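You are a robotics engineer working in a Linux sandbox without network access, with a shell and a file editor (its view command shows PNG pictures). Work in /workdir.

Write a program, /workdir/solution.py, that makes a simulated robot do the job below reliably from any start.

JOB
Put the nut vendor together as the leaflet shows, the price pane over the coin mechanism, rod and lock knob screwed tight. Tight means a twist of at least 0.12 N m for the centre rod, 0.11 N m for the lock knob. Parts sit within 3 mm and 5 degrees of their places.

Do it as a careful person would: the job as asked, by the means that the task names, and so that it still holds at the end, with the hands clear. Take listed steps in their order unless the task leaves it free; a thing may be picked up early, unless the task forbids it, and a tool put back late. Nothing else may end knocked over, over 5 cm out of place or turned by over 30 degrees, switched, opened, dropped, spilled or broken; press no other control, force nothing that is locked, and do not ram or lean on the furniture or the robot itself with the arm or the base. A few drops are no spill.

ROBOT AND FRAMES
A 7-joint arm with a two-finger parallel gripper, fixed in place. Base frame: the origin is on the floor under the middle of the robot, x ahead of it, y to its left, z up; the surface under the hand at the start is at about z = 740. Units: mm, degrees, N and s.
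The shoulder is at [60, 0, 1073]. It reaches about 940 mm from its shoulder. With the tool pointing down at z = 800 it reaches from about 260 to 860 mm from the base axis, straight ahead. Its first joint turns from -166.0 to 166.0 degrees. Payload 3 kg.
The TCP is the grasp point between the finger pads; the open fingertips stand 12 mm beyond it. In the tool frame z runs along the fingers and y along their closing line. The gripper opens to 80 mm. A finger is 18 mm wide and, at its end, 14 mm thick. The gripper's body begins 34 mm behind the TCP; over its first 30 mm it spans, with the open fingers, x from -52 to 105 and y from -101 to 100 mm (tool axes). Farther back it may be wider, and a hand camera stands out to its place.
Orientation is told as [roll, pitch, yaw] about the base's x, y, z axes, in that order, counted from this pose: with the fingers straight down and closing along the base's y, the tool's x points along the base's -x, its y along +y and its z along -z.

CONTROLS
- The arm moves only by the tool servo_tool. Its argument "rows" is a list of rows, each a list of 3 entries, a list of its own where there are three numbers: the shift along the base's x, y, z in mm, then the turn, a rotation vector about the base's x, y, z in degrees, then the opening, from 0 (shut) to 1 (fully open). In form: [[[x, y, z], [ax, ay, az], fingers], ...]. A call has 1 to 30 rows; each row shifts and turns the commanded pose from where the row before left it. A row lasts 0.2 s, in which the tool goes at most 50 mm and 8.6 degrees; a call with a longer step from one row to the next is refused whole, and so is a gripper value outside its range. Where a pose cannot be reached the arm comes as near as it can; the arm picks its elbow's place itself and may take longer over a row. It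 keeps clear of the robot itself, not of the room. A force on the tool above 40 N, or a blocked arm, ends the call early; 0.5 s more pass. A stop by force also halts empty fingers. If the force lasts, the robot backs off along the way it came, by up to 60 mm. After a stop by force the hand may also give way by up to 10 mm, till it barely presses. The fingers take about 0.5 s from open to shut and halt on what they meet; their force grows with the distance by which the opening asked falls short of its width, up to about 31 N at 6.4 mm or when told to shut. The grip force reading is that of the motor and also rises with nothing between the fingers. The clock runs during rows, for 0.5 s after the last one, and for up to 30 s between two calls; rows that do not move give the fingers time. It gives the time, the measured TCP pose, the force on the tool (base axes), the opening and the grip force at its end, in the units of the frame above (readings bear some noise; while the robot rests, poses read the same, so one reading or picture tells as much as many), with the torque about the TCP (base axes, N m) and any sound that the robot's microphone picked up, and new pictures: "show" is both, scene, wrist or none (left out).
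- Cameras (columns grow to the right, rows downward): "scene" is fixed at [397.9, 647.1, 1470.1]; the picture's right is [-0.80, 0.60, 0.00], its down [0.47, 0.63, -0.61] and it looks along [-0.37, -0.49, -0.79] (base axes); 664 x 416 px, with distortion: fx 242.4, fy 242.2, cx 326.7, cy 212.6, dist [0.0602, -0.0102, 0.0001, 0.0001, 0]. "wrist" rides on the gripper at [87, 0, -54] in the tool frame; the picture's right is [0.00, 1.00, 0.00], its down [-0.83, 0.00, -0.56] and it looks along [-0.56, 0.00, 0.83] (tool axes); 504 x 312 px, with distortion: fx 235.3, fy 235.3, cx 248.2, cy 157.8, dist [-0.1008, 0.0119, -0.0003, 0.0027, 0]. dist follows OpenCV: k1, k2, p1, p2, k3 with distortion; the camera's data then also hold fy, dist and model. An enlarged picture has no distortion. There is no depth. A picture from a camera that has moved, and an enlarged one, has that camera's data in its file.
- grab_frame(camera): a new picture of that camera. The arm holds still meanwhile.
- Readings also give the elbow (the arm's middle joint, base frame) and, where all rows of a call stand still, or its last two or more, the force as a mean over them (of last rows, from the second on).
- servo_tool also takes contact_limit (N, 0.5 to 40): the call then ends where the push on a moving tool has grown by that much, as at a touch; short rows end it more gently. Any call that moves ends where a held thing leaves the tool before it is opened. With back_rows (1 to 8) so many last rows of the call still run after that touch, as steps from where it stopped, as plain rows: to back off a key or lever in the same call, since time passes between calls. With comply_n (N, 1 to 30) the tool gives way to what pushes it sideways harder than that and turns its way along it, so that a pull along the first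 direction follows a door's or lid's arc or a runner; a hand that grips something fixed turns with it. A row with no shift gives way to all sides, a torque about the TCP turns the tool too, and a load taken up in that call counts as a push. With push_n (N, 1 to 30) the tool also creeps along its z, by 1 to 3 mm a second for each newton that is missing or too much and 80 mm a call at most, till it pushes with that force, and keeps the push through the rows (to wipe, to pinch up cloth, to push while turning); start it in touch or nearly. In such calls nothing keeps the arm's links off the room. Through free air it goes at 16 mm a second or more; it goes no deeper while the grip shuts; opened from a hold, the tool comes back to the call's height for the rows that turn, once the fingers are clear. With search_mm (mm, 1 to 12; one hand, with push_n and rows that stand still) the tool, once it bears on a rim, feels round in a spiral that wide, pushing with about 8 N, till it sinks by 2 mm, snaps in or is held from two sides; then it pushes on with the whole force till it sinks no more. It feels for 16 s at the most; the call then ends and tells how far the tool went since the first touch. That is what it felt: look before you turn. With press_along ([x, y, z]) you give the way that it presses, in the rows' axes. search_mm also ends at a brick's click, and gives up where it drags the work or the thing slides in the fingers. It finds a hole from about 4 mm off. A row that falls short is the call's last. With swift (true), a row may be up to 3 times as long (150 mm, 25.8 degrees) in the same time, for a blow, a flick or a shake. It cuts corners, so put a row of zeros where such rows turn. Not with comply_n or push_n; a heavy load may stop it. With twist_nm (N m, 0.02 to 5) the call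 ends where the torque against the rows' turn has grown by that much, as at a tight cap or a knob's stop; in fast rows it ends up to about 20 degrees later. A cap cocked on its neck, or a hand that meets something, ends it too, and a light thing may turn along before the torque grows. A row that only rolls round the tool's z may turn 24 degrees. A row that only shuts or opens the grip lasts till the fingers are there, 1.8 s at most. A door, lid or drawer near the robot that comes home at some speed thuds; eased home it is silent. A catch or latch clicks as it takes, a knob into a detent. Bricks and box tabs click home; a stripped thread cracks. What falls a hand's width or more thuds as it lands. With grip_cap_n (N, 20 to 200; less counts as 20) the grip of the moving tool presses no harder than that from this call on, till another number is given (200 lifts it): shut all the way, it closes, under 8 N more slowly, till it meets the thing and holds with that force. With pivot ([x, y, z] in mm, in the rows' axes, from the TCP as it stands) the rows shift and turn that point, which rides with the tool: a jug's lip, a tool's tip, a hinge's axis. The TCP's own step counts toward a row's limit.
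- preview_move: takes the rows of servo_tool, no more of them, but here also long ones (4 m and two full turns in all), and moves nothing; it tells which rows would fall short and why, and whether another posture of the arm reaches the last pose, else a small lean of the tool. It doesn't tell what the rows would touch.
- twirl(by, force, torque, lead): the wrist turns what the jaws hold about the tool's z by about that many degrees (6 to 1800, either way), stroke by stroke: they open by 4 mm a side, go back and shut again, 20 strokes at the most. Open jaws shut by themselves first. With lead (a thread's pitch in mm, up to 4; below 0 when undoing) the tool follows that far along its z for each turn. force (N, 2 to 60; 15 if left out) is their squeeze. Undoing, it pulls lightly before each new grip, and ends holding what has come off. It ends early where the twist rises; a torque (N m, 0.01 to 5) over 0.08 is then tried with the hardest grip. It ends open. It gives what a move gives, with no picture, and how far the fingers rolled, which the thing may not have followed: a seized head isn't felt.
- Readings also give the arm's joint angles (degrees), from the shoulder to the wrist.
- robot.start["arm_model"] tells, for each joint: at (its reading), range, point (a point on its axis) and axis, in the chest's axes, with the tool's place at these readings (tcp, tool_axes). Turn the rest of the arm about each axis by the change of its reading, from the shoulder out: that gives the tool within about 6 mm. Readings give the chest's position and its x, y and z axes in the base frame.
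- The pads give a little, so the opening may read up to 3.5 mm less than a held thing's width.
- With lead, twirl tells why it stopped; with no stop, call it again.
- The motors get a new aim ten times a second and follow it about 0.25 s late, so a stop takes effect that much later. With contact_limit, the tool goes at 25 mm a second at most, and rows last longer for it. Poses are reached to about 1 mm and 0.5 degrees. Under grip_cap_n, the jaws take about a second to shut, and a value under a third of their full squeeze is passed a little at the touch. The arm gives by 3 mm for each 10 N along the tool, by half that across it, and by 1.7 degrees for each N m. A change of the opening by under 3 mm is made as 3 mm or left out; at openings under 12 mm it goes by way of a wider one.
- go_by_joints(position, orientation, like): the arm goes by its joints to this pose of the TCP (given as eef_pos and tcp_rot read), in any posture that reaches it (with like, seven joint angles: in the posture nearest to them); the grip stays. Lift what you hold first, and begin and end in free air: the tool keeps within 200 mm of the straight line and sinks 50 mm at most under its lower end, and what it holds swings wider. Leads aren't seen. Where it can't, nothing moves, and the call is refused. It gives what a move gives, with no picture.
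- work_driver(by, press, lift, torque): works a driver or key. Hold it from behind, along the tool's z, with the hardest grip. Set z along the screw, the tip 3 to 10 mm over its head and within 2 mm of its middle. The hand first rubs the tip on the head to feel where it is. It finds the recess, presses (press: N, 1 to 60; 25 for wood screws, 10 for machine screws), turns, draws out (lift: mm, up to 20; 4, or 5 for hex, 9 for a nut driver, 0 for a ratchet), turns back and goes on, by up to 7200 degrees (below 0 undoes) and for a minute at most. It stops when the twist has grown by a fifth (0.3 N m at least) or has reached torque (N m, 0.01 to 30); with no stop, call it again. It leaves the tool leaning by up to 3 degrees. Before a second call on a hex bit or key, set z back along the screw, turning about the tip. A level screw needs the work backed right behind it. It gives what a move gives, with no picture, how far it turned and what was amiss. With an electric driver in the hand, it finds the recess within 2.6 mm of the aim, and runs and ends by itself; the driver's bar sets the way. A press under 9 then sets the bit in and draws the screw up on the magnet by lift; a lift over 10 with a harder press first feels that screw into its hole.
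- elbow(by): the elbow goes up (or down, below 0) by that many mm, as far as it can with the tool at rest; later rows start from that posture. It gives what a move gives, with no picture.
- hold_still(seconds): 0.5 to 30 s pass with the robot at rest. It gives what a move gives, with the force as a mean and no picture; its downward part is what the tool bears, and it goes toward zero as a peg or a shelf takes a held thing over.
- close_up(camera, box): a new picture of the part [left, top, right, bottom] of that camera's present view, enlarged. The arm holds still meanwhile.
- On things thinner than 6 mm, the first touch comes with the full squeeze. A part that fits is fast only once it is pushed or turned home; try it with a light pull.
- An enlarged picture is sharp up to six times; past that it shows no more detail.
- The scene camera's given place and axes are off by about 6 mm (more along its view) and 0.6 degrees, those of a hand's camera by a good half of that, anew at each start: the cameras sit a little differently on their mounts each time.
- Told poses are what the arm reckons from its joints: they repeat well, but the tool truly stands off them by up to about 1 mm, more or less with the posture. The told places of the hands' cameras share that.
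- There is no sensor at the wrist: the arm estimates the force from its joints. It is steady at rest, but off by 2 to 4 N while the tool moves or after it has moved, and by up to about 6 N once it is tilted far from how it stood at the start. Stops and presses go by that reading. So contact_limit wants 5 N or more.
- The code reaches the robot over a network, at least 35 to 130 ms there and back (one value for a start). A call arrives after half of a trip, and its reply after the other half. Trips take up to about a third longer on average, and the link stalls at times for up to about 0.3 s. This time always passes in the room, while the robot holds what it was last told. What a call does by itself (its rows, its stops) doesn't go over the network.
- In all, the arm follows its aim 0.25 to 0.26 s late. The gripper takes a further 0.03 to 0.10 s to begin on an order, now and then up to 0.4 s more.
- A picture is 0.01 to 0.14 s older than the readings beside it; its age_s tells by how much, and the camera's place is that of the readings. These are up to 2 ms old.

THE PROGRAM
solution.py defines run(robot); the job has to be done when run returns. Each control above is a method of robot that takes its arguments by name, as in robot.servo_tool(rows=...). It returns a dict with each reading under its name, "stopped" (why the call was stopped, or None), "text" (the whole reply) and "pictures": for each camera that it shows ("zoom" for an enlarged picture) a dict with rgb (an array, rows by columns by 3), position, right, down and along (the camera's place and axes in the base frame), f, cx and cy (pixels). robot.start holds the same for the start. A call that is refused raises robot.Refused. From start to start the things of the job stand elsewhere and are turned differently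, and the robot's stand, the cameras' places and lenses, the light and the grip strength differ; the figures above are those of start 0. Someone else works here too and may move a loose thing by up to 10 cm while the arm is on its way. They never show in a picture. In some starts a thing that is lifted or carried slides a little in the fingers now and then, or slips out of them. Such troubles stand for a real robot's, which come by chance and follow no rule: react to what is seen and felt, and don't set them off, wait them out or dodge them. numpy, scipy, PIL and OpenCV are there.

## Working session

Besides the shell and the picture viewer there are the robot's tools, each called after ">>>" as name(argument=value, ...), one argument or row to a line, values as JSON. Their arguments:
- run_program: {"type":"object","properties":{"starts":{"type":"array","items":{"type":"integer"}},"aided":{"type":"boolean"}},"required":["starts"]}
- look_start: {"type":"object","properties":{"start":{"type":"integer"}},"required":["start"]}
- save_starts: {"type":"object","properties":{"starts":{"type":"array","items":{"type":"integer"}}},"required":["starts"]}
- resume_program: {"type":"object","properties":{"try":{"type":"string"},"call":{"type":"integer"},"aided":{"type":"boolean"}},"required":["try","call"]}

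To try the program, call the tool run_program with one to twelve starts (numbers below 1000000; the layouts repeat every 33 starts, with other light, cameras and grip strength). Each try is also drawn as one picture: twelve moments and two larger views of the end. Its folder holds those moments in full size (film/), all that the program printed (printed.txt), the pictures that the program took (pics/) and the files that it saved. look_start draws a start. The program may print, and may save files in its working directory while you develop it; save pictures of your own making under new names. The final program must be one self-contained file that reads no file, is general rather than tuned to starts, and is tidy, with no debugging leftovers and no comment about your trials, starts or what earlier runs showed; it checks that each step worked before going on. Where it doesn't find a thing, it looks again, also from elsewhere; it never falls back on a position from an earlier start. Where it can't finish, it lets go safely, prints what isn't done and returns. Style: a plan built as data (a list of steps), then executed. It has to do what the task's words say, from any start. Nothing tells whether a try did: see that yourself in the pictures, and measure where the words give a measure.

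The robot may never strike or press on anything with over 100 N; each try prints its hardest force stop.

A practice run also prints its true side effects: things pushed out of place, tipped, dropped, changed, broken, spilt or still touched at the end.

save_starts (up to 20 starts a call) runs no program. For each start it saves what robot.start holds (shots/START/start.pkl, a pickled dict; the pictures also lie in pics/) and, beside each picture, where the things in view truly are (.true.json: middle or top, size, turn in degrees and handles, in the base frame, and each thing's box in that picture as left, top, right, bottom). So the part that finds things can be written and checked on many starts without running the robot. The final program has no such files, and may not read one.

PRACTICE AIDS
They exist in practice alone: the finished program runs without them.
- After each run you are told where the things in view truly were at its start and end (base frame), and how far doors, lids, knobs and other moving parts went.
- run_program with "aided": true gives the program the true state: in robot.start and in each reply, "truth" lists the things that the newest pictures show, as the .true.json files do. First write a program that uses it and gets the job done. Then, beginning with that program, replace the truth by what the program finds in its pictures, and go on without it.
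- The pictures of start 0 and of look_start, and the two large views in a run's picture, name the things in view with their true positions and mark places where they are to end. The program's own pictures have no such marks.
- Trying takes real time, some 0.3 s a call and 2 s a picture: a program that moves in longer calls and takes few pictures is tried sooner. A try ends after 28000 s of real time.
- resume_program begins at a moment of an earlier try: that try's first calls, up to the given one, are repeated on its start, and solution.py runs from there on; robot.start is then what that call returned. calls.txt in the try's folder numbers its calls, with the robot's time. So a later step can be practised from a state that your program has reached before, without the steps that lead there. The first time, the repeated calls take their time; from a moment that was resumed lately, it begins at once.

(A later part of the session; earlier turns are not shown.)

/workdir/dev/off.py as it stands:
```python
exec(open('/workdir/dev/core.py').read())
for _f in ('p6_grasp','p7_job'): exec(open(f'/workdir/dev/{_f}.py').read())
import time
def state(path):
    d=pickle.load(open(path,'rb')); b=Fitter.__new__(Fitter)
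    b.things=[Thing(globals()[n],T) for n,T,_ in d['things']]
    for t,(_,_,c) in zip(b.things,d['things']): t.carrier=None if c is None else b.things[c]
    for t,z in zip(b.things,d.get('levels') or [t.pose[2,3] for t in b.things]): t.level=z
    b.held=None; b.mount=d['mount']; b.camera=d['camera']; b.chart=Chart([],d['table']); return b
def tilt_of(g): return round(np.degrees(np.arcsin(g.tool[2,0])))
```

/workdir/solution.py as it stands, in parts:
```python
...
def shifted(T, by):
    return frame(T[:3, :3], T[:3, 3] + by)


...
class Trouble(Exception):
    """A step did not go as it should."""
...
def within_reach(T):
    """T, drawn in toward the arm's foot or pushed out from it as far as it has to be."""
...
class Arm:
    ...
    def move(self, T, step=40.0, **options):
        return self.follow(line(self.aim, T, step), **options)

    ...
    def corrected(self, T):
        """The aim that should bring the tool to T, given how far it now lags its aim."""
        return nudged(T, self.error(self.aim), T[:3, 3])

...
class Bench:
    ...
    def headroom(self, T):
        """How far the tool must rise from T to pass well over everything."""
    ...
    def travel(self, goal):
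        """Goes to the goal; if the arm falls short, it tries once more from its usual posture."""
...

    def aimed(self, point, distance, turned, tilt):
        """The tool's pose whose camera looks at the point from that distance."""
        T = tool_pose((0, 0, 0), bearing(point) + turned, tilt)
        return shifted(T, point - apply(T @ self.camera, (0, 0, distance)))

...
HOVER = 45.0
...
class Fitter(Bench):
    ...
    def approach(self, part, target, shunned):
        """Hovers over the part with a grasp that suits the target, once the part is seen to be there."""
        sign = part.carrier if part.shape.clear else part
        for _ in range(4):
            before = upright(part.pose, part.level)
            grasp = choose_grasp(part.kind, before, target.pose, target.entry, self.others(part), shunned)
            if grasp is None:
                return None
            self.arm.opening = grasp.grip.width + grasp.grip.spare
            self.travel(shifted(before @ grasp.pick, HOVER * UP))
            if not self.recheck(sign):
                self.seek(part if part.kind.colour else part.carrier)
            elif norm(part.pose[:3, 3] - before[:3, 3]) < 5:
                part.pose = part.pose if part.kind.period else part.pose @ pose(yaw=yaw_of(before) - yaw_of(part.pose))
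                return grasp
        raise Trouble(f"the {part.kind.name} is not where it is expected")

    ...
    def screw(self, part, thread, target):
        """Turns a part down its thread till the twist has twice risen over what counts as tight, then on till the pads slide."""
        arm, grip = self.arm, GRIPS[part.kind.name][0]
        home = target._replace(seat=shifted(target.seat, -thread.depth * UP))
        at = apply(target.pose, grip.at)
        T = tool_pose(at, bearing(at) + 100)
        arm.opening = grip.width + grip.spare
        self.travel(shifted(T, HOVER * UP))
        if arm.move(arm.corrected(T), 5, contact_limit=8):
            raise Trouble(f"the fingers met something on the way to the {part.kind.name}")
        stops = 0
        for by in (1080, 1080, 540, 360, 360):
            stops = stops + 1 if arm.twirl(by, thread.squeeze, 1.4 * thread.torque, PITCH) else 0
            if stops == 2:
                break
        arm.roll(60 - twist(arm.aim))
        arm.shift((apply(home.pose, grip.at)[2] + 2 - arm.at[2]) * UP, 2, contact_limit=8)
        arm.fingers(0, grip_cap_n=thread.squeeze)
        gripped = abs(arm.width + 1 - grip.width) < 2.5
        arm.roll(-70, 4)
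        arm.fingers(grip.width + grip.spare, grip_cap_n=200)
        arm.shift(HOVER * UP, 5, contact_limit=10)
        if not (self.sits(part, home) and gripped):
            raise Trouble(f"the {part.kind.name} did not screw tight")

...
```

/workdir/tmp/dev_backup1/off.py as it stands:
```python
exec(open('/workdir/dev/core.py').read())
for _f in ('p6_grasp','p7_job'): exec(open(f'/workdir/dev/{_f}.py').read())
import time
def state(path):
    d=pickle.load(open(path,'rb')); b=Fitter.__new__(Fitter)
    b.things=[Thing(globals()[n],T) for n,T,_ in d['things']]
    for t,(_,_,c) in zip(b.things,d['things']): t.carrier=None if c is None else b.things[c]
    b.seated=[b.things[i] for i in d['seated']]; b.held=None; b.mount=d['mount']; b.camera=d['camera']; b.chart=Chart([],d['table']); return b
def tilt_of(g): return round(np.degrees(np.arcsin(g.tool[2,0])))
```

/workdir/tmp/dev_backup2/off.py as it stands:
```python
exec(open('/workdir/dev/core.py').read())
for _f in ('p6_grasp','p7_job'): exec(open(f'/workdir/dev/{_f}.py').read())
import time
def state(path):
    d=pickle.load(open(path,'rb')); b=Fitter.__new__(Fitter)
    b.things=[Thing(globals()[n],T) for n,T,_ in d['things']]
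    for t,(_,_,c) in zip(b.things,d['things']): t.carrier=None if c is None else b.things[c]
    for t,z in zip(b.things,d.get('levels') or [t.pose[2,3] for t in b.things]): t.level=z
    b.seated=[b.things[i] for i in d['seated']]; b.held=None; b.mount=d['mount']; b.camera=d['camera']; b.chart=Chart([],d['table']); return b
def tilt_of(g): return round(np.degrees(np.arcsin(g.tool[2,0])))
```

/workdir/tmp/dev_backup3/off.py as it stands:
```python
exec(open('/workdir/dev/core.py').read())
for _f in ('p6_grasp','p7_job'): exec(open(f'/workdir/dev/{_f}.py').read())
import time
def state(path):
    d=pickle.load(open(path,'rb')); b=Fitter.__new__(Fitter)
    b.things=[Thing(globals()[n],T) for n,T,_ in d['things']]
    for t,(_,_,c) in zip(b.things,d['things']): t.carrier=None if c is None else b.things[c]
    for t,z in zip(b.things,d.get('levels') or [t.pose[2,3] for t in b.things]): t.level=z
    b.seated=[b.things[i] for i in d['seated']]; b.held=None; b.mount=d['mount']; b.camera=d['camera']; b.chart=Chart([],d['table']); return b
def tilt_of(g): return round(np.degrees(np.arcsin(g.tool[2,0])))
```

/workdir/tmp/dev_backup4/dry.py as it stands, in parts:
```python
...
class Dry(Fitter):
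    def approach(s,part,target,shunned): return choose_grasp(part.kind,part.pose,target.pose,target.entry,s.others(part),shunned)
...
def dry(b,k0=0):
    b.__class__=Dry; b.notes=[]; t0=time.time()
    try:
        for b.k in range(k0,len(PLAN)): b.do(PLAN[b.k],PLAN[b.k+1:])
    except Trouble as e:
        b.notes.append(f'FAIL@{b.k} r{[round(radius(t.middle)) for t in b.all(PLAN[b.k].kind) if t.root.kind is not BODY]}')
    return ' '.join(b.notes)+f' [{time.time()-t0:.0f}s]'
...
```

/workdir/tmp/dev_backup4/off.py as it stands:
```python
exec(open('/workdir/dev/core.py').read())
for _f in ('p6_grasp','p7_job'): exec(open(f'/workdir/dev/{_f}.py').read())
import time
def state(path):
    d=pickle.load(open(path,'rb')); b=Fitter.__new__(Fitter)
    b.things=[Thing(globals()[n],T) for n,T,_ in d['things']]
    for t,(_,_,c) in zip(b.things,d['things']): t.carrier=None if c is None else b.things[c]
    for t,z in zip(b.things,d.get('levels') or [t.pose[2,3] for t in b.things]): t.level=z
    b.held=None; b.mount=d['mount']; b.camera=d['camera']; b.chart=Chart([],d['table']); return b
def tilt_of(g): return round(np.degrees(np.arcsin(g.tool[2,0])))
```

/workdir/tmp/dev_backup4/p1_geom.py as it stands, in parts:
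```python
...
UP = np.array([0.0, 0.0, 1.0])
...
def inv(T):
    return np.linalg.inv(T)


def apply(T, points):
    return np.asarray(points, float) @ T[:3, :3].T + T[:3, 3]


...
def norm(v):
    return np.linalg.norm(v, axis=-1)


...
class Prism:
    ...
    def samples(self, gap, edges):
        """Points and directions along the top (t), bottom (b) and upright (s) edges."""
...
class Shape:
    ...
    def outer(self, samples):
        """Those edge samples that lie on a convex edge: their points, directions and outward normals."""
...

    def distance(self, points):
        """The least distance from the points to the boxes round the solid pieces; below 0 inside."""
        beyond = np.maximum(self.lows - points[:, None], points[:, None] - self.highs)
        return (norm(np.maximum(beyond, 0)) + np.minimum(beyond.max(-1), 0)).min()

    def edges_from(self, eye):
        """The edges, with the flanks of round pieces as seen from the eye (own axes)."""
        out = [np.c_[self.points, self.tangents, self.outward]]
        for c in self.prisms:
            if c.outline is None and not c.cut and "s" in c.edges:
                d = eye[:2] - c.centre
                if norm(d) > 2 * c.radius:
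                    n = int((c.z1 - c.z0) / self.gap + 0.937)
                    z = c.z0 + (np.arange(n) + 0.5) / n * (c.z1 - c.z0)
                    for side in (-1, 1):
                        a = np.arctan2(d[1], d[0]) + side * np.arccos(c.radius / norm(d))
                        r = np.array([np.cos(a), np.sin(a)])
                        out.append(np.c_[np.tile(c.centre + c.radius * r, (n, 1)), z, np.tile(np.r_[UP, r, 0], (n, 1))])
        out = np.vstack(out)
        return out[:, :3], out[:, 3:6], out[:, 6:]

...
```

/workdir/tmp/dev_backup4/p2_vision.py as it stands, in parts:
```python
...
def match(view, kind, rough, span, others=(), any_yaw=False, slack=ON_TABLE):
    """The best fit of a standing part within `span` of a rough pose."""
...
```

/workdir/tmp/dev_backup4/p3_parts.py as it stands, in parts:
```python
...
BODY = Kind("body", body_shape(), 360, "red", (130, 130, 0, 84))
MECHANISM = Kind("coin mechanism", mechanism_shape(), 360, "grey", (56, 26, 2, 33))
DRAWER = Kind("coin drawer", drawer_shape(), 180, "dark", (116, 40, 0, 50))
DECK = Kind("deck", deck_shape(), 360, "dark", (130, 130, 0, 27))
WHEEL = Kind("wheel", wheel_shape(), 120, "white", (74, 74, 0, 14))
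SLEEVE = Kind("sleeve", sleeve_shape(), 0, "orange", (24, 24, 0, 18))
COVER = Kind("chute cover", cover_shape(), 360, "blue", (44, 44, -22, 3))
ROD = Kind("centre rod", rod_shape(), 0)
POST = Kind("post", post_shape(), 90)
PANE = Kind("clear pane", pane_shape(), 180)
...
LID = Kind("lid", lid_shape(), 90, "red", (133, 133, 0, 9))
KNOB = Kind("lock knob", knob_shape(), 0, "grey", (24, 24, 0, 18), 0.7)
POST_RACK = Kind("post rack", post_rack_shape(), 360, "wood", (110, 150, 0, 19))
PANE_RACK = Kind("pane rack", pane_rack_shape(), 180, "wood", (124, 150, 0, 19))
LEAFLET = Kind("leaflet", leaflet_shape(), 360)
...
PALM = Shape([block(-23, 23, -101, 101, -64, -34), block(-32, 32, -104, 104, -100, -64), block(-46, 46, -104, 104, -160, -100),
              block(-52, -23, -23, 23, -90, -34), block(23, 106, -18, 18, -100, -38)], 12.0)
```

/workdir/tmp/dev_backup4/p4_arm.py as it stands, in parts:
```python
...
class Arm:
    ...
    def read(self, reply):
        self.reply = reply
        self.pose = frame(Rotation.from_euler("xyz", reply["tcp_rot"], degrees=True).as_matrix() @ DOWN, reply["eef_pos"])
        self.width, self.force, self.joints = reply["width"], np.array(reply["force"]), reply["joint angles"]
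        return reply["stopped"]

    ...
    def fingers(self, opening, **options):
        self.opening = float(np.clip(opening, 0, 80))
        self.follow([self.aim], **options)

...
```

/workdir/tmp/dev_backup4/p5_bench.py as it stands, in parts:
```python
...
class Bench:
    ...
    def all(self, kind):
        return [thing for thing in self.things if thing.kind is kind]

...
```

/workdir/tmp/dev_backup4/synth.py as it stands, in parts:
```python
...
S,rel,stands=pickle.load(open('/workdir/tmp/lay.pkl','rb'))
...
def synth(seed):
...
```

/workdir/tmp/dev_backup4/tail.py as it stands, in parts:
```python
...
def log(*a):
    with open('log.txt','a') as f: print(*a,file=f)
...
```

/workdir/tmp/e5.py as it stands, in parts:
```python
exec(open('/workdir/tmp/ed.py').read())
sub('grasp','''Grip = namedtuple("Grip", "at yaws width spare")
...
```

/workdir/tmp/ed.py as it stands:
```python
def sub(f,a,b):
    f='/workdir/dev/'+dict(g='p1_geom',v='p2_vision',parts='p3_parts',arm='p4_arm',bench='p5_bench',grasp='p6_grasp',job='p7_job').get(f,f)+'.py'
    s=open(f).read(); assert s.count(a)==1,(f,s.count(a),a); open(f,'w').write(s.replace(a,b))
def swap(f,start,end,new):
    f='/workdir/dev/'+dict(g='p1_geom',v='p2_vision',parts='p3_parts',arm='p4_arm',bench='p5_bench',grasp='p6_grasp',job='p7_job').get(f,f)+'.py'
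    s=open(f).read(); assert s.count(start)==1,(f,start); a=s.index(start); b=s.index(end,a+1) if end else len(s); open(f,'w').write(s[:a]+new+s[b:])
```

```bash
cd /workdir && cat tmp/ed.py; cat dev/synth.py; grep -c FAIL tmp/dry0.txt; grep FAIL tmp/dry0.txt; cat dev/p2_vision.py; grep -n "rims" dev/*.py
```

```text
def sub(f,a,b):
    f='/workdir/dev/'+dict(g='p1_geom',v='p2_vision',parts='p3_parts',arm='p4_arm',bench='p5_bench',grasp='p6_grasp',job='p7_job').get(f,f)+'.py'
    s=open(f).read(); assert s.count(a)==1,(f,s.count(a),a); open(f,'w').write(s.replace(a,b))
def swap(f,start,end,new):
    f='/workdir/dev/'+dict(g='p1_geom',v='p2_vision',parts='p3_parts',arm='p4_arm',bench='p5_bench',grasp='p6_grasp',job='p7_job').get(f,f)+'.py'
    s=open(f).read(); assert s.count(start)==1,(f,start); a=s.index(start); b=s.index(end,a+1) if end else len(s); open(f,'w').write(s[:a]+new+s[b:])
# synthetic layouts that mimic the known ones
exec(open('/workdir/dev/off.py').read())
S,rel,stands=pickle.load(open('/workdir/tmp/lay.pkl','rb'))
def hull(t): return cv2.convexHull(np.float32(np.vstack([apply(t.pose,p.corners)[:,:2] for p in t.shape.prisms if not p.cut])))
def gap(a,b):
    def d(A,B):
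        A=A[:,0]; P=np.vstack([np.linspace(p,q,8) for p,q in zip(A,np.roll(A,-1,0))])
        return -max(cv2.pointPolygonTest(B,(float(x),float(y)),True) for x,y in P)
    A,B=hull(a),hull(b); return min(d(A,B),d(B,A))
BOX={'lid':(-465,-235,-20,125),'deck':(-260,15,30,175),'post rack':(332,402,-58,180),'pane rack':(155,222,-20,170),'coin drawer':(15,535,-185,290),'coin mechanism':(15,535,-190,290),
     'lock knob':(15,535,-190,290),'wheel':(-300,170,-192,180),'chute cover':(-515,45,-190,150),'sleeve':(-520,0,-192,200)}
def synth(seed):
    rng=np.random.default_rng(seed)
    while True:
        k=rng.choice(list(S)); b=state(S[k]); B=b.all(BODY)[0].pose; placed=b.all(BODY)+b.all(LEAFLET); ok=True
        for kind in (PANE_RACK,POST_RACK,DECK,LID,DRAWER,WHEEL,MECHANISM,COVER,SLEEVE,KNOB):
            for t in b.all(kind):
                for _ in range(300):
                    x0,x1,y0,y1=BOX[kind.name]; yaw=rng.uniform(-180,180)
                    if kind is POST_RACK: yaw=rng.uniform(-35,25)
                    if kind is PANE_RACK: yaw=rng.uniform(-30,30)+180*(abs(yaw_of(inv(B)@t.pose))>90)
                    b.relocate(t,B@pose(rng.uniform(x0,x1),rng.uniform(y0,y1),0,yaw))
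                    if all(250<radius(u.middle)<882 for u in b.things if u.root is t) and all(gap(t,u)>(30 if u.kind is LEAFLET else 26) for u in placed): break
                else: ok=False
                placed.append(t)
        if ok: return b
if __name__=='__main__' and len(sys.argv)==1:
    G={}
    for k,p in S.items():
        b=state(p); L=[t for t in b.things if not t.carrier]
        for t in L:
            for u in L:
                if u is not t: G.setdefault((t.kind.name,u.kind is LEAFLET),[]).append(gap(t,u))
    for n,g in G.items(): print(n,np.sort(g)[:5].round())
    print([round(wrap(y,180)) for _,_,_,y,_ in rel['pane rack']])
1
s59 FAIL@11 r[882] [76s]


# ---------------------------------------------------------------- pictures and fitting

class View:
    """A picture without distortion, its camera's pose, and the things that hide others in it."""

    def __init__(self, picture, mount=np.eye(4), screens=()):
        self.rgb, self.f = picture["rgb"], picture["f"]
        self.centre = np.array([picture["cx"], picture["cy"]]) - 0.5
        axes = np.array([picture["right"], picture["down"], picture["along"]]).T
        self.told = frame(Rotation.from_matrix(axes).as_matrix(), picture["position"])
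        self.pose = self.told @ mount
        self.size = np.array(self.rgb.shape[1::-1])
        self.screens = list(screens)
        self.smooth = cv2.GaussianBlur(self.rgb.astype(np.float32), (0, 0), 0.7)

    @property
    def eye(self):
        return self.pose[:3, 3]

    def project(self, points):
        q = (points - self.eye) @ self.pose[:3, :3]
        return q[..., :2] / np.maximum(q[..., 2:], 1.0) * self.f + self.centre

    def ground(self, pixels, z):
        """Where the pixels' rays meet the level z."""
        pixels = np.asarray(pixels, float)
        ray = np.concatenate([(pixels - self.centre) / self.f, np.ones(pixels.shape[:-1] + (1,))], -1) @ self.pose[:3, :3].T
        return self.eye + ray * (z - self.eye[2]) / np.minimum(ray[..., 2:], -1e-3)

    def within(self, pixels, margin=3):
        return ((pixels > margin) & (pixels < self.size - 1 - margin)).all(-1)

    def scale(self, point):
        """Pixels to a millimetre at that point."""
        return self.f / max((point - self.eye) @ self.pose[:3, 2], 1.0)

    def colours(self, pixels):
        flat = pixels.reshape(len(pixels), -1, 2).astype(np.float32)
        got = cv2.remap(self.smooth, flat, None, cv2.INTER_CUBIC, borderMode=cv2.BORDER_REPLICATE)
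        return got.reshape(pixels.shape[:-1] + (3,))

    def hidden(self, points, others=()):
        out = np.zeros(len(points), bool)
        for shape, T in [*others, *self.screens]:
            out |= shape.hides(apply(inv(T), points), apply(inv(T), self.eye))
        return out

    def visible(self, shape, T, others=(), most=1500):
        """The shape's edge points and directions (own axes) that this view shows."""
        p, t, outward = (a[::1 + len(a) // most] for a in shape.edges_from(apply(inv(T), self.eye)))
        keep = self.within(self.project(apply(T, p)))
        keep &= norm(np.cross(unit(apply(inv(T), self.eye) - p), t)) > 0.2
        keep[keep] = ~self.hidden(apply(T, p[keep] + 0.15 * outward[keep]), [(shape, T), *others])
        return p[keep], t[keep]

    def lines(self, T, p, t):
        """Pixels of edge points and the unit normals of their edges in the picture."""
        at = self.project(apply(T, p))
        along = unit(self.project(apply(T, p + 0.1 * t)) - at)
        return at, np.c_[-along[:, 1], along[:, 0]]

    def edges_near(self, at, normal, reach):
        """For each point, the offset to the likeliest edge along its normal, and that edge's strength."""
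        steps = np.arange(-reach - 1.5, reach + 1.6, 0.5)
        along = np.c_[normal[:, 1], -normal[:, 0]]
        grid = at[:, None] + steps[:, None] * normal[:, None]
        strip = np.mean([self.colours(grid + k * along[:, None]) for k in (-1.5, 0, 1.5)], 0)
        slope = norm(strip[:, 2:] - strip[:, :-2])
        steps = steps[2:-2]
        left, mid, right = slope[:, :-2], slope[:, 1:-1], slope[:, 2:]
        strength = np.clip((mid - 1.5) / (mid + 5.0), 0, 1) * ((mid >= left) & (mid > right))
        best = np.argmax(strength * np.exp(-0.5 * (steps / (0.8 * reach)) ** 2), 1)
        pick = np.arange(len(at)), best
        bend = np.minimum(left[pick] - 2 * mid[pick] + right[pick], -1e-6)
        return steps[best] + np.clip(0.25 * (left[pick] - right[pick]) / bend, -0.5, 0.5), strength[pick]

    def strip_end(self, point, across, reach, second):
        """Where, within reach of the point, a strip 3 mm wide changes its look, and again `second` mm on, while the ground beside it does not."""
        middles = point + np.arange(-reach, reach, 0.1)[:, None] * unit(np.cross(point - self.eye, across))
        lanes = np.array([-0.75, -0.25, 0.25, 0.75]) + np.array([[0], [-3.4], [3.4]])
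        profile = cv2.blur(self.colours(self.project(middles[:, None, None] + lanes[..., None] * across)).mean(2), (1, 5))
        slope, middles = norm(profile[4:] - profile[:-4]), middles[2:-2]
        clarity = slope[:, 0] / (slope[:, 0] + 1.5 * slope[:, 1:].sum(1) + 30)
        clarity += 0.8 * np.roll(clarity, -round(10 * second))
        return middles[np.argmax(clarity * (1.5 + np.exp(-(norm(middles - point) / 2) ** 2)))]

    def strip_offset(self, points, across):
        """How far across from the points lies the middle of a strip 2 to 3 mm wide."""
        steps = np.arange(-34, 35) * 0.1
        profile = self.colours(self.project(points[:, None] + steps[:, None] * across)).mean(0)
        slope = np.convolve(norm(profile[2:] - profile[:-2]), [1, 2, 1], "same")
        middles = np.arange(17, len(slope) - 17)
        mirrored = sum(np.minimum(slope[middles - half], slope[middles + half]) for half in range(8, 18))
        return steps[1 + middles[np.argmax(mirrored)]]

    def responses(self, spread):
        """For eight edge directions, how clearly such an edge runs within `spread` pixels."""
        gx, gy = (cv2.Sobel(self.smooth, -1, *d, ksize=3) / 8 for d in ((1, 0), (0, 1)))
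        slopes = [norm(gx * np.cos(a) + gy * np.sin(a)) for a in np.arange(8) * np.pi / 8]
        size = 2 * int(spread) + 1
        kernel = cv2.getStructuringElement(cv2.MORPH_ELLIPSE, (size, size))
        out = []
        for k, slope in enumerate(slopes):
            clean = np.maximum(slope - 1.5 * slopes[k - 4] - 1.5, 0).astype(np.float32)
            out.append(cv2.GaussianBlur(cv2.dilate(clean / (clean + 5), kernel), (0, 0), 0.5 + 0.5 * spread))
        return np.array(out)


def scan(view, shape, poses, shifts, spread, others=(), keep=1):
    """Tries each pose with each shift, `spread` mm apart; gives the best shift of the best poses."""
    maps = view.responses(0.6 * spread * view.scale(apply(poses[0], shape.middle)))
    found = []
    for T in poses:
        p, t = view.visible(shape, T, others, 500)
        if len(p) < 12:
            continue
        normal = view.lines(T, p, t)[1]
        bins = np.round(np.arctan2(normal[:, 1], normal[:, 0]) * 8 / np.pi).astype(int) % 8
        at = view.project(apply(T, p) + shifts[:, None])
        u, v = np.clip(np.round(at), 0, view.size - 1).astype(int).transpose(2, 0, 1)
        score = np.where(view.within(at, 0), maps[bins, v, u], 0.1).mean(1)
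        found.append((score.max(), shifted(T, shifts[score.argmax()])))
    return [T for _, T in sorted(found, key=lambda pair: -pair[0])[:keep]]


def level_scan(view, shape, T, span, count, yaws, others, keep=1):
    """A scan over level shifts up to `span` and the given turns."""
    grid = np.linspace(-span, span, 2 * count + 1)
    poses = [nudged(T, np.array([0, 0, 0, 0, 0, yaw]), apply(T, shape.middle)) for yaw in yaws]
    return scan(view, shape, poses, np.array([(x, y, 0) for x in grid for y in grid]), span / count, others, keep)


def adjust(items, slack, values, reaches):
    """Finds the values that draw shapes' edges onto the edges in pictures.

    items: (view, shape, place, others), where place(values) is the shape's pose.
    slack: how far each value is expected to lie from zero.
    Gives the values and, for each item, the numbers of edge points that fit and that are in view.
    """
    stiff = np.diag(1 / np.maximum(np.asarray(slack, float), 1e-3) ** 2)
    for k, reach in enumerate(reaches):
        if k in (0, 2):
            seen = [view.visible(shape, place(values), others) for view, shape, place, others in items]
        counts = np.array([len(p) for p, _ in seen])
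        if counts.sum() < 10:
            return values, 0 * counts, counts
        rows, errors, strengths = [], [], []
        for (view, _, place, _), (p, t) in zip(items, seen):
            if len(p):
                at, normal = view.lines(place(values), p, t)
                offset, strength = view.edges_near(at, normal, reach)
                moved = [view.project(apply(place(values + step), p)) for step in 0.01 * np.eye(len(values))]
                rows.append(((np.array(moved) - at) * normal).sum(-1).T / 0.01)
                errors.append(offset)
                strengths.append(strength)
        J, error, strength = np.vstack(rows), np.concatenate(errors), np.concatenate(strengths)
        trust = strength * np.repeat(np.minimum(1.0, 60 / np.maximum(counts, 1)), counts) / 0.35 ** 2
        step = np.zeros(len(values))
        for width in (1.5 * reach, 1.0 * reach, 0.7 * reach, 0.7 * reach):
            w = trust * np.clip(1 - ((error - J @ step) / width) ** 2, 0, 1) ** 2
            step = np.linalg.solve(J.T @ (J * w[:, None]) + stiff, J.T @ (w * error) - stiff @ values)
        values = values + step
    good = (np.abs(error - J @ step) < 0.9) & (strength > 0.2)
    return values, np.array([part.sum() for part in np.split(good, np.cumsum(counts)[:-1])]), counts


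Fit = namedtuple("Fit", "pose share points")


def fit(views, shape, prior, slack, others=(), start=None, about=None, axes=np.eye(3), reaches=(6, 4, 2.5, 1.5, 1.5)):
    """The shape's pose in the views, and the share of its visible edge points that lie on edges.

    slack: the expected error of `prior`, as shifts (mm) and turns (degrees)
    along `axes` about the shape's point `about`. The search begins at `start`.
    """
    about = shape.middle if about is None else about
    pivot = apply(prior, about)

    def place(values):
        return nudged(prior, np.r_[axes @ values[:3], axes @ values[3:]], pivot)

    start = prior if start is None else start
    values = np.r_[(apply(start, about) - pivot) @ axes, turn_between(prior, start) @ axes]
    values, good, counts = adjust([(view, shape, place, others) for view in views], slack, values, reaches)
    return Fit(place(values), good.sum() / max(counts.sum(), 1), int(counts.sum()))


ON_TABLE = (6, 6, 0.3, 0.1, 0.1, 6)
UNCALIBRATED = (6, 6, 6, 0.4, 0.4, 6)


def match(view, kind, rough, span, others=(), any_yaw=False, slack=ON_TABLE):
    """The best fit of a standing part within `span` of a rough pose."""
    shape = kind.shape
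    step = np.clip(400 / norm((shape.high - shape.low)[:2]), 2.5, 8)
    yaws = np.arange(0, kind.period, step) if any_yaw else step * np.arange(-2, 3)
    fits = [Fit(rough, 0.0, 0)]
    for coarse in level_scan(view, shape, rough, span, 10, yaws if kind.period else [0], others, 3):
        for fine in level_scan(view, shape, coarse, 1 + span / 8, 5, [-step / 3, 0, step / 3] if kind.period else [0], others):
            fits.append(fit([view], shape, fine, slack, others, reaches=(4, 3, 2, 1.5, 1.5)))
    best = max(fits, key=lambda found: found.share)
    if any_yaw and kind.period == 360 and best.points:
        pivot = apply(best.pose, (0, kind.patch[2], 0))
        for yaw in (90, 180, 270):
            turned = nudged(best.pose, np.array([0, 0, 0, 0, 0, yaw]), pivot)
            fits.append(fit([view], shape, turned, slack, others, reaches=(4, 3, 2, 1.5, 1.5)))
    return max(fits, key=lambda found: found.share)
dev/p1_geom.py:150:        self.rims = self.outer([p.samples(max(gap, 2.5), "t") for p in prisms])[0]
dev/p6_grasp.py:77:            rims = apply(inv(back @ T), shape.rims)
dev/p6_grasp.py:79:            least = min(least, PALM.distance(rims), fingers.distance(rims), *(drops[sunk] - 1))
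```

```bash
cd /workdir && cat > tmp/cmp.py <<'E'
# prints the grasps chosen in a dry run
import sys
A=sys.argv[1:]; sys.argv=sys.argv[:1]+['x']
src=open('/workdir/dev/dry.py').read().split("if __name__=='__main__':\n    for a in")[0]
exec(src)
_b=Dry.bring
def bring(s,part,target,shunned):
    g=s.approach(part,target,shunned)
    if g: s.notes.append(f'{part.kind.name.split()[-1][:4]}:{tilt_of(g)}/{g.cost:.0f}/{g.early}')
    return _b(s,part,target,shunned)
Dry.bring=bring
for a in A: print(a,dry(synth(int(a[1:])) if a[0]=='s' else state(S[int(a)])),flush=True)
E
(OMP_NUM_THREADS=1 python3 tmp/cmp.py 0 1 2 3 4 5 6 7 8 9 > tmp/cmp_a1.txt 2>&1 &) ; OMP_NUM_THREADS=1 python3 tmp/cmp.py 10 11 12 13 14 15 16 17 18 19 > tmp/cmp_a2.txt 2>&1; sleep 5; cat tmp/cmp_a1.txt tmp/cmp_a2.txt
```

```text
0 mech:31/13/0 draw:22/7/0 deck:0/3/0 whee:0/1/0 slee:0/5/1 slee:8/5/0 slee:8/4/0 cove:0/2/0 rod:0/1/0 post:0/1/0 post:0/1/0 post:0/1/0 post:0/1/0 pane:0/4/0 pane:0/4/0 pane:0/5/0 pane:16/6/0 lid:0/1/0 knob:28/8/0 [24s]
1 mech:22/15/2 draw:22/7/0 deck:0/2/0 whee:0/1/0 slee:0/5/1 slee:8/5/0 slee:8/5/0 cove:0/3/0 rod:0/1/0 post:0/2/0 post:-8/3/0 post:-16/6/0 post:-22/8/0 pane:0/4/0 pane:0/4/0 pane:0/3/0 pane:0/4/0 lid:-8/3/0 knob:-8/4/0 [20s]
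2 mech:31/10/0 draw:28/15/0 deck:0/6/0 whee:0/1/0 slee:0/5/1 slee:8/5/0 slee:8/4/0 cove:0/2/0 rod:0/1/0 post:0/1/0 post:0/1/0 post:-8/3/0 post:16/5/0 pane:0/4/0 pane:0/4/0 pane:0/3/0 pane:0/3/0 lid:0/1/0 knob:28/12/0 [18s]
3 mech:31/12/0 draw:22/6/0 deck:0/2/0 whee:0/1/0 slee:-8/5/0 slee:8/5/0 slee:8/5/0 cove:0/3/0 rod:-8/3/0 post:-22/8/0 post:-22/9/0 post:-28/14/0 post:-34/15/0 pane:0/4/0 pane:0/4/0 pane:0/3/0 pane:0/5/0 lid:0/1/0 knob:8/4/0 [18s]
4 mech:31/15/0 draw:22/6/0 deck:0/2/0 whee:0/1/0 slee:0/5/1 slee:8/5/0 slee:0/5/1 cove:0/2/0 rod:0/3/0 post:0/2/0 post:-8/3/0 post:16/7/0 post:22/8/0 pane:0/4/0 pane:0/4/0 pane:0/4/0 pane:0/3/0 lid:0/1/0 knob:0/2/0 [17s]
5 mech:-34/15/0 draw:16/8/0 deck:0/4/0 whee:22/6/0 slee:0/5/1 slee:0/5/1 slee:8/4/0 cove:0/2/0 rod:0/1/0 post:0/1/0 post:0/1/0 post:0/1/0 post:0/1/0 pane:0/4/0 pane:0/4/0 pane:0/4/0 pane:0/3/0 lid:0/1/0 knob:0/2/0 [19s]
6 mech:31/10/0 draw:22/6/0 deck:0/3/0 whee:0/2/0 slee:0/5/1 slee:0/5/1 slee:8/4/0 cove:0/2/0 aside:cover@5/0 cove:0/3/0 rod:0/1/0 post:0/1/0 post:0/1/0 post:0/1/0 post:0/1/0 pane:0/4/0 pane:0/4/0 pane:0/4/0 pane:0/3/0 lid:0/1/0 knob:28/10/0 [19s]
7 mech:-28/13/0 draw:22/6/0 deck:0/2/0 whee:16/5/0 slee:-8/6/0 slee:8/5/0 slee:8/4/0 cove:0/7/0 aside:cover@5/0/sk0 cove:0/2/0 rod:-8/5/0 post:16/5/0 post:31/8/0 post:34/10/0 post:34/15/0 pane:0/4/0 pane:0/4/0 pane:0/3/0 pane:0/3/0 lid:0/1/0 knob:0/2/0 [16s]
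8 mech:28/11/0 draw:22/6/0 deck:28/8/0 whee:0/1/0 slee:0/5/1 slee:8/5/0 slee:8/4/0 cove:0/5/0 rod:0/1/0 post:0/1/0 post:0/1/0 post:0/1/0 post:0/1/0 pane:0/4/0 pane:0/4/0 pane:0/4/0 pane:0/4/0 lid:0/1/0 knob:0/2/0 [18s]
9 mech:31/12/0 draw:22/7/0 deck:0/6/0 whee:0/1/0 slee:0/5/1 slee:0/5/1 slee:8/5/0 cove:-16/12/0 rod:0/1/0 post:0/1/0 post:0/1/0 post:0/3/0 post:-8/3/0 pane:0/4/0 pane:0/4/0 pane:0/4/0 pane:0/3/0 lid:0/3/0 knob:-8/4/0 [22s]
10 slide@0[21. 36.]-24 mech:31/11/0 draw:22/6/0 deck:0/2/0 whee:0/1/0 slee:0/5/1 slee:8/5/0 slee:8/4/0 cove:0/2/0 rod:0/1/0 post:0/1/0 post:-8/3/0 post:-8/5/0 post:-16/8/0 pane:28/11/0 pane:-22/10/0 pane:0/7/0 pane:-16/12/0 lid:0/1/0 knob:0/2/0 [15s]
11 mech:0/1/0 aside:mechanism@0/0 mech:31/12/0 draw:22/6/0 deck:0/4/0 whee:0/1/0 slee:0/5/1 slee:0/5/1 slee:8/5/0 cove:22/7/0 rod:0/1/0 post:0/1/0 post:0/1/0 post:0/1/0 post:0/1/0 pane:0/4/0 pane:0/4/0 pane:0/4/0 pane:0/3/0 lid:-16/10/0 knob:0/2/0 [20s]
12 mech:-16/10/0 aside:mechanism@0/-16 mech:31/10/0 draw:16/12/0 deck:0/3/0 whee:28/7/0 slee:16/9/1 slee:8/6/0 slee:8/4/0 cove:0/2/0 rod:0/1/0 post:0/1/0 post:0/1/0 post:0/1/0 post:0/1/0 pane:0/4/0 pane:0/4/0 pane:0/4/0 pane:0/4/0 lid:0/1/0 knob:0/3/0 [18s]
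13 mech:-28/13/0 draw:22/6/0 deck:0/2/0 whee:0/1/0 slee:0/5/1 slee:8/5/0 slee:8/4/0 cove:0/2/0 rod:0/1/0 post:0/1/0 post:0/2/0 post:-8/4/0 post:-16/6/0 pane:0/4/0 pane:0/4/0 pane:0/4/0 pane:0/4/0 lid:0/1/0 knob:0/2/0 [17s]
14 mech:28/11/0 draw:22/6/0 deck:0/2/0 whee:0/1/0 slee:0/5/1 slee:8/5/0 slee:8/5/0 cove:0/6/0 rod:0/1/0 post:0/1/0 post:0/1/0 post:0/1/0 post:0/1/0 pane:0/4/0 pane:0/4/0 pane:0/4/0 pane:0/3/0 lid:0/1/0 knob:22/11/0 [18s]
15 post:8/5/0 aside:post@0/8 mech:-28/24/0 aside:mechanism@0/-28/sk-45 mech:31/10/0 draw:22/6/0 deck:0/7/0 whee:16/5/0 slee:16/8/1 slee:8/5/0 slee:8/4/0 cove:8/8/0 aside:cover@5/8/sk0 cove:0/2/0 rod:0/1/0 post:0/1/0 post:0/1/0 post:0/1/0 post:0/1/0 pane:0/4/0 pane:0/4/0 pane:0/3/0 pane:0/3/0 lid:0/1/0 knob:0/2/0 [20s]
16 mech:28/11/0 draw:22/9/0 deck:0/2/0 whee:0/1/0 slee:16/9/1 slee:8/5/0 slee:8/4/0 cove:0/9/0 aside:cover@5/0/sk0 cove:0/5/0 rod:0/1/0 post:0/1/0 post:0/1/0 post:0/1/0 post:0/1/0 pane:0/4/0 pane:0/4/0 pane:0/4/0 pane:0/4/0 lid:0/1/0 knob:28/13/0 [20s]
17 mech:28/18/0 aside:mechanism@0/28 mech:34/15/0 draw:22/6/0 deck:0/7/0 whee:0/1/0 slee:8/7/1 slee:8/5/0 slee:8/5/0 cove:0/2/0 rod:0/1/0 post:0/1/0 post:0/1/0 post:0/1/0 post:0/1/0 pane:0/4/0 pane:0/4/0 pane:0/4/0 pane:0/3/0 lid:0/1/0 knob:0/2/0 [21s]
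18 knob:28/19/0 aside:knob@0/28/sk0 mech:28/11/0 draw:22/6/0 deck:0/3/0 whee:0/1/0 slee:0/5/1 slee:8/5/0 slee:8/5/0 cove:0/2/0 rod:0/1/0 post:0/1/0 post:0/3/0 post:-8/4/0 post:-16/8/0 pane:0/4/0 pane:0/4/0 pane:0/3/0 pane:0/3/0 lid:0/1/0 knob:0/2/0 [20s]
19 mech:-16/17/4 draw:22/6/0 deck:0/3/0 whee:0/1/0 slee:0/5/1 slee:8/5/0 slee:0/7/1 cove:0/5/0 rod:0/1/0 post:0/1/0 post:0/1/0 post:0/1/0 post:0/1/0 pane:0/4/0 pane:0/4/0 pane:0/4/0 pane:0/3/0 lid:0/1/0 knob:0/2/0 [19s]
```

```bash
cd /workdir && cat > tmp/e1.py <<'E'
exec(open('/workdir/tmp/ed.py').read())
sub('g','''        self.rims = self.outer([p.samples(max(gap, 2.5), "t") for p in prisms])[0]
''','''        rims = [self.outer([p.samples(max(gap, 2.5), "t")])[0] for p in prisms]
        self.walls = np.vstack([rim - depth * UP for p, rim in zip(prisms, rims) for depth in np.arange(0, p.z1 - p.z0, 5)])
''')
sub('grasp','''            rims = apply(inv(back @ T), shape.rims)
''','''            walls = apply(inv(back @ T), shape.walls[shape.walls[:, 2] > q[:, 2].min() - 12])
''')
sub('grasp','''            least = min(least, PALM.distance(rims), fingers.distance(rims), *(drops[sunk] - 1))''',
'''            least = min(least, PALM.distance(walls, 12), fingers.distance(walls, 12), *(drops[sunk] - 1))''')
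swap('g','    def distance(self, points):','    def edges_from','''    def distance(self, points, most=np.inf):
        """The least distance, up to `most`, from the points to the boxes round the solid pieces; below 0 inside."""
        points = points[((points > self.low - most) & (points < self.high + most)).all(1)]
        beyond = np.maximum(self.lows - points[:, None], points[:, None] - self.highs)
        return (norm(np.maximum(beyond, 0)) + np.minimum(beyond.max(-1), 0)).min(initial=most)

''')
E
python3 tmp/e1.py; python3 - <<'E'
exec(open('/workdir/dev/off.py').read())
for k in (BODY,MECHANISM,DRAWER,DECK,WHEEL,SLEEVE,COVER,ROD,POST,PANE,LID,KNOB,POST_RACK,PANE_RACK,LEAFLET): print(k.name,len(k.shape.walls))
E
(OMP_NUM_THREADS=1 python3 tmp/cmp.py 0 1 2 3 4 5 6 7 8 9 > tmp/cmp_b1.txt 2>&1 &) ; OMP_NUM_THREADS=1 python3 tmp/cmp.py 10 11 12 13 14 15 16 17 18 19 > tmp/cmp_b2.txt 2>&1; sleep 15; cat > tmp/dif.py <<'E'
import sys
a=(open(f'tmp/cmp_{sys.argv[1]}1.txt').read()+open(f'tmp/cmp_{sys.argv[1]}2.txt').read()).strip().split('\n'); b=(open(f'tmp/cmp_{sys.argv[2]}1.txt').read()+open(f'tmp/cmp_{sys.argv[2]}2.txt').read()).strip().split('\n')
for x,y in zip(a,b):
    x,y=x.split(),y.split()
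    print(x[0],[(u,v) for u,v in zip(x,y) if u!=v] if len(x)==len(y) else ' '.join(y))
E
python3 tmp/dif.py a b
```

```text
body 6902
coin mechanism 1041
coin drawer 2928
deck 2038
wheel 731
sleeve 120
chute cover 212
centre rod 432
post 968
clear pane 1634
lid 659
lock knob 164
post rack 1264
pane rack 1960
leaflet 3291
0 [('[24s]', '[25s]')]
1 []
2 [('[18s]', '[17s]')]
3 [('[18s]', '[17s]')]
4 [('[17s]', '[16s]')]
5 [('[19s]', '[18s]')]
6 []
7 []
8 [('deck:28/8/0', 'deck:28/9/0'), ('[18s]', '[17s]')]
9 []
10 10 slide@0[ 0. 42.]-24 mech:31/11/0 draw:22/6/0 deck:0/2/0 whee:0/1/0 slee:0/5/1 slee:8/5/0 slee:8/4/0 cove:0/2/0 rod:0/1/0 post:0/1/0 post:-8/3/0 post:-8/5/0 post:-16/8/0 pane:-16/9/0 pane:-16/8/0 pane:0/6/0 pane:-8/11/0 lid:0/1/0 knob:0/2/0 [16s]
11 [('cove:22/7/0', 'cove:22/8/0'), ('[20s]', '[21s]')]
12 []
13 []
14 []
15 []
16 []
17 [('mech:34/15/0', 'mech:34/16/0')]
18 []
19 [('[19s]', '[20s]')]
```

```bash
cd /workdir && for d in runs/03[5-8]_start*; do python3 - "$d" <<'E'
import sys,re,os
d=sys.argv[1]
if not os.path.exists(d+'/arm.txt'): sys.exit()
L=open(d+'/arm.txt').read().split('\n'); log=open(d+'/log.txt').read()
last=None
for i,l in enumerate(L):
    m=re.match(r'(\d+) ([\d.]+) (\S+) (\S+) (\d+) at\[(.*?)\].* w([\d.]+)',l)
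    if not m: continue
    at=[float(x) for x in m[6].split(',')]
    if m[3] in('close_on/fingers','take/fingers'): last=(int(m[1]),float(m[2]),at,float(m[7]))
    if 'held thing left' in l:
        print(d[5:],m[1],m[3],'w',last[3],'dt',round(float(m[2])-last[1],1),'d',[round(a-b) for a,b in zip(at,last[2])],re.search(r'row \d+',l)[0],'of',m[5])
E
done; grep -h TROUBLE runs/03[78]_start*/log.txt | cut -c1-80 | sort | uniq -c | sort -rn
```

```text
035_start5 212 insert/travel w 3.2 dt 5.3 d [57, -111, 148] row 13 of 23
035_start5 450 insert/travel w 39.7 dt 5.0 d [12, -99, 246] row 12 of 23
036_start6 76 shift/move w 8.4 dt 1.6 d [-1, -1, 21] row 6 of 7
036_start6 599 insert/travel w 27.0 dt 5.6 d [0, 0, 176] row 6 of 27
036_start8 507 insert/travel w 39.8 dt 3.6 d [0, 0, 139] row 5 of 20
037_start10 84 insert/travel w 3.5 dt 3.8 d [14, 17, 101] row 6 of 14
037_start10 314 shift/move w 13.6 dt 1.6 d [0, 0, 20] row 6 of 7
037_start18 125 shift/move w 21.2 dt 1.4 d [0, 0, 15] row 5 of 7
037_start18 382 shift/move w 2.6 dt 1.6 d [0, 0, 22] row 6 of 7
037_start6 493 shift/move w 39.7 dt 2.1 d [1, -1, 25] row 7 of 7
038_start10 91 insert/travel w 3.5 dt 3.5 d [3, 4, 85] row 5 of 17
038_start15 143 insert/travel w 23.6 dt 4.0 d [-1, -1, 100] row 5 of 30
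038_start50 158 insert/travel w 20.9 dt 3.1 d [1, 0, 87] row 3 of 12
      5 TROUBLE there is no way to grasp the lock knob
      5 TROUBLE there is no way to grasp the coin mechanism
      5 TROUBLE there is no way to grasp the clear pane
      2 TROUBLE the arm was stopped on its way (stopped in row 5: the held thing left th
      2 TROUBLE the arm was stopped on its way (stopped in row 19: the force on the tool
      2 TROUBLE the arm cannot get to its goal
      1 TROUBLE the wheel slipped out
      1 TROUBLE the price pane slipped out
      1 TROUBLE the post slipped out
      1 TROUBLE the lid slipped out
      1 TROUBLE the centre rod slipped out
      1 TROUBLE the arm was stopped on its way (stopped in row 6: the held thing left th
      1 TROUBLE the arm was stopped on its way (stopped in row 3: the held thing left th
      1 TROUBLE the arm was stopped on its way (stopped in row 14: the force on the tool
```

```bash
cd /workdir && cat > tmp/jams.py <<'E'
import sys,re,glob,os
for d in sorted(sum((glob.glob(f'runs/{a}_start*') for a in sys.argv[1:]),[])):
    if not os.path.exists(d+'/log.txt'): continue
    step=None; out=[]; j=0
    for l in open(d+'/log.txt'):
        if l.startswith('STEP'): step=' '.join(l.split(' after')[0].split()[2:]).split()[-1]
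        if ' insert ' in l:
            if 'JAM' in l: j+=1
            else:
                if j: out.append(f'{step}x{j}{re.search(r"off(.*?) F",l)[1]}'.replace(' ',''))
                j=0
        if 'sits False' in l: out.append(f'NOSIT:{step}')
        if 'SEEK' in l: out.append('seek:'+l.split('SEEK')[1].split('[')[0].strip())
        if 'limit at' in l and 'stop' in l and 'TROUBLE' not in l: out.append('FORCE:'+str(step))
    print(d[5:],' '.join(out))
E
python3 tmp/jams.py 036 037 038
```

```text
036_start11 lidx8(0,0) lidx8(0,0) lidx8(0,0) lidx8(0,0) lidx8(0,0)
036_start2 
036_start3 coverx2(0.8,0) panex1(0,0)
036_start4 
036_start6 NOSIT:wheel NOSIT:wheel NOSIT:wheel NOSIT:wheel panex2(0,0) seek:lock knob
036_start7 
036_start8 NOSIT:wheel NOSIT:wheel coverx1(0,0) lidx2(0,0)
036_start9 
037_start10 seek:coin drawer seek:wheel
037_start11 
037_start13 coverx1(0,0)
037_start14 seek:coin drawer
037_start15 
037_start16 
037_start17 
037_start18 
037_start19 panex1(0,0)
037_start6 
037_start7 coverx1(0,0)
038_start10 seek:coin drawer postx3(-0.8,0) FORCE:pane FORCE:pane FORCE:pane
038_start15 seek:deck panex2(0,0)
038_start18 seek:deck
038_start39 knobx2(0.8,0)
038_start44 seek:coin drawer
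038_start50 seek:coin mechanism panex1(0,0)
```

```bash
cd /workdir && cat > tmp/e2.py <<'E'
exec(open('/workdir/tmp/ed.py').read())
sub('bench','''    def aimed(self, point, distance, turned, tilt):''','''    def dip_to(self, goal):
        """Goes to a goal that may lie between taller things, feeling its way down there; False if it meets one."""
        depth = self.headroom(goal) - 15
        self.travel(within_reach(shifted(goal, depth * UP)) if depth > 0 else goal)
        return depth <= 0 or not self.arm.move(goal, 8, contact_limit=10)

    def aimed(self, point, distance, turned, tilt):''')
sub('job','''            self.travel(shifted(before @ grasp.pick, HOVER * UP))
''','''            if not self.dip_to(shifted(before @ grasp.pick, HOVER * UP)):
                shunned.append(grasp.tool)
                raise Trouble(f"the hand met something on the way to the {part.kind.name}")
''')
sub('job','''        self.travel(shifted(T, HOVER * UP))
        if arm.move(arm.corrected(T), 5, contact_limit=8):
''','''        if not self.dip_to(shifted(T, HOVER * UP)) or arm.move(arm.corrected(T), 5, contact_limit=8):
''')
E
python3 tmp/e2.py; ./build.sh final; cat build.sh; wc solution.py; awk 'length>120' solution.py | wc -l;  awk 'length>130' solution.py | wc -l; python3 -m pyflakes solution.py; python3 - <<'E'
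import re,ast,collections
s=open('/workdir/solution.py').read(); t=ast.parse(s)
names=[n.name for n in ast.walk(t) if isinstance(n,(ast.FunctionDef,ast.ClassDef))]+[x.id for n in t.body if isinstance(n,ast.Assign) for tt in n.targets for x in ast.walk(tt) if isinstance(x,ast.Name)]
names+=list({n.attr for n in ast.walk(t) if isinstance(n,ast.Attribute) and isinstance(n.ctx,ast.Store)})
for n in names:
    if len(re.findall(r'\b'+n+r'\b',s))<2: print('unused',n)
for n in {n.attr for n in ast.walk(t) if isinstance(n,ast.Attribute) and isinstance(n.ctx,ast.Store)}:
    if not any(isinstance(m,ast.Attribute) and m.attr==n and isinstance(m.ctx,ast.Load) for m in ast.walk(t)): print('never read',n)
for n in ast.walk(t):
    if isinstance(n,ast.FunctionDef):
        if not any(isinstance(m,(ast.Attribute,ast.Name)) and (getattr(m,'attr',None)==n.name or getattr(m,'id',None)==n.name) for m in ast.walk(t)): print('uncalled',n.name)
        st={m.id for m in ast.walk(n) if isinstance(m,ast.Name) and isinstance(m.ctx,ast.Store)}|{a.arg for a in n.args.args}
        ld={m.id for m in ast.walk(n) if isinstance(m,ast.Name) and isinstance(m.ctx,ast.Load)}
        if st-ld-{'_','self'}: print(n.name,st-ld)
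E
```

```text
#!/bin/bash
# build.sh [test file]: dev build; build.sh final: clean build
cd /workdir/dev
if [ "$1" = final ]; then cat p[0-9]_*.py > ../solution.py; else cat p[0-9]_*.py tail.py $@ > ../solution.py; fi
python3 -m py_compile ../solution.py
 1791 11000 89064 solution.py
40
10
unused lean_of
unused run
never read reply
never read force
uncalled lean_of
uncalled run
python3.13: No module named pyflakes
```

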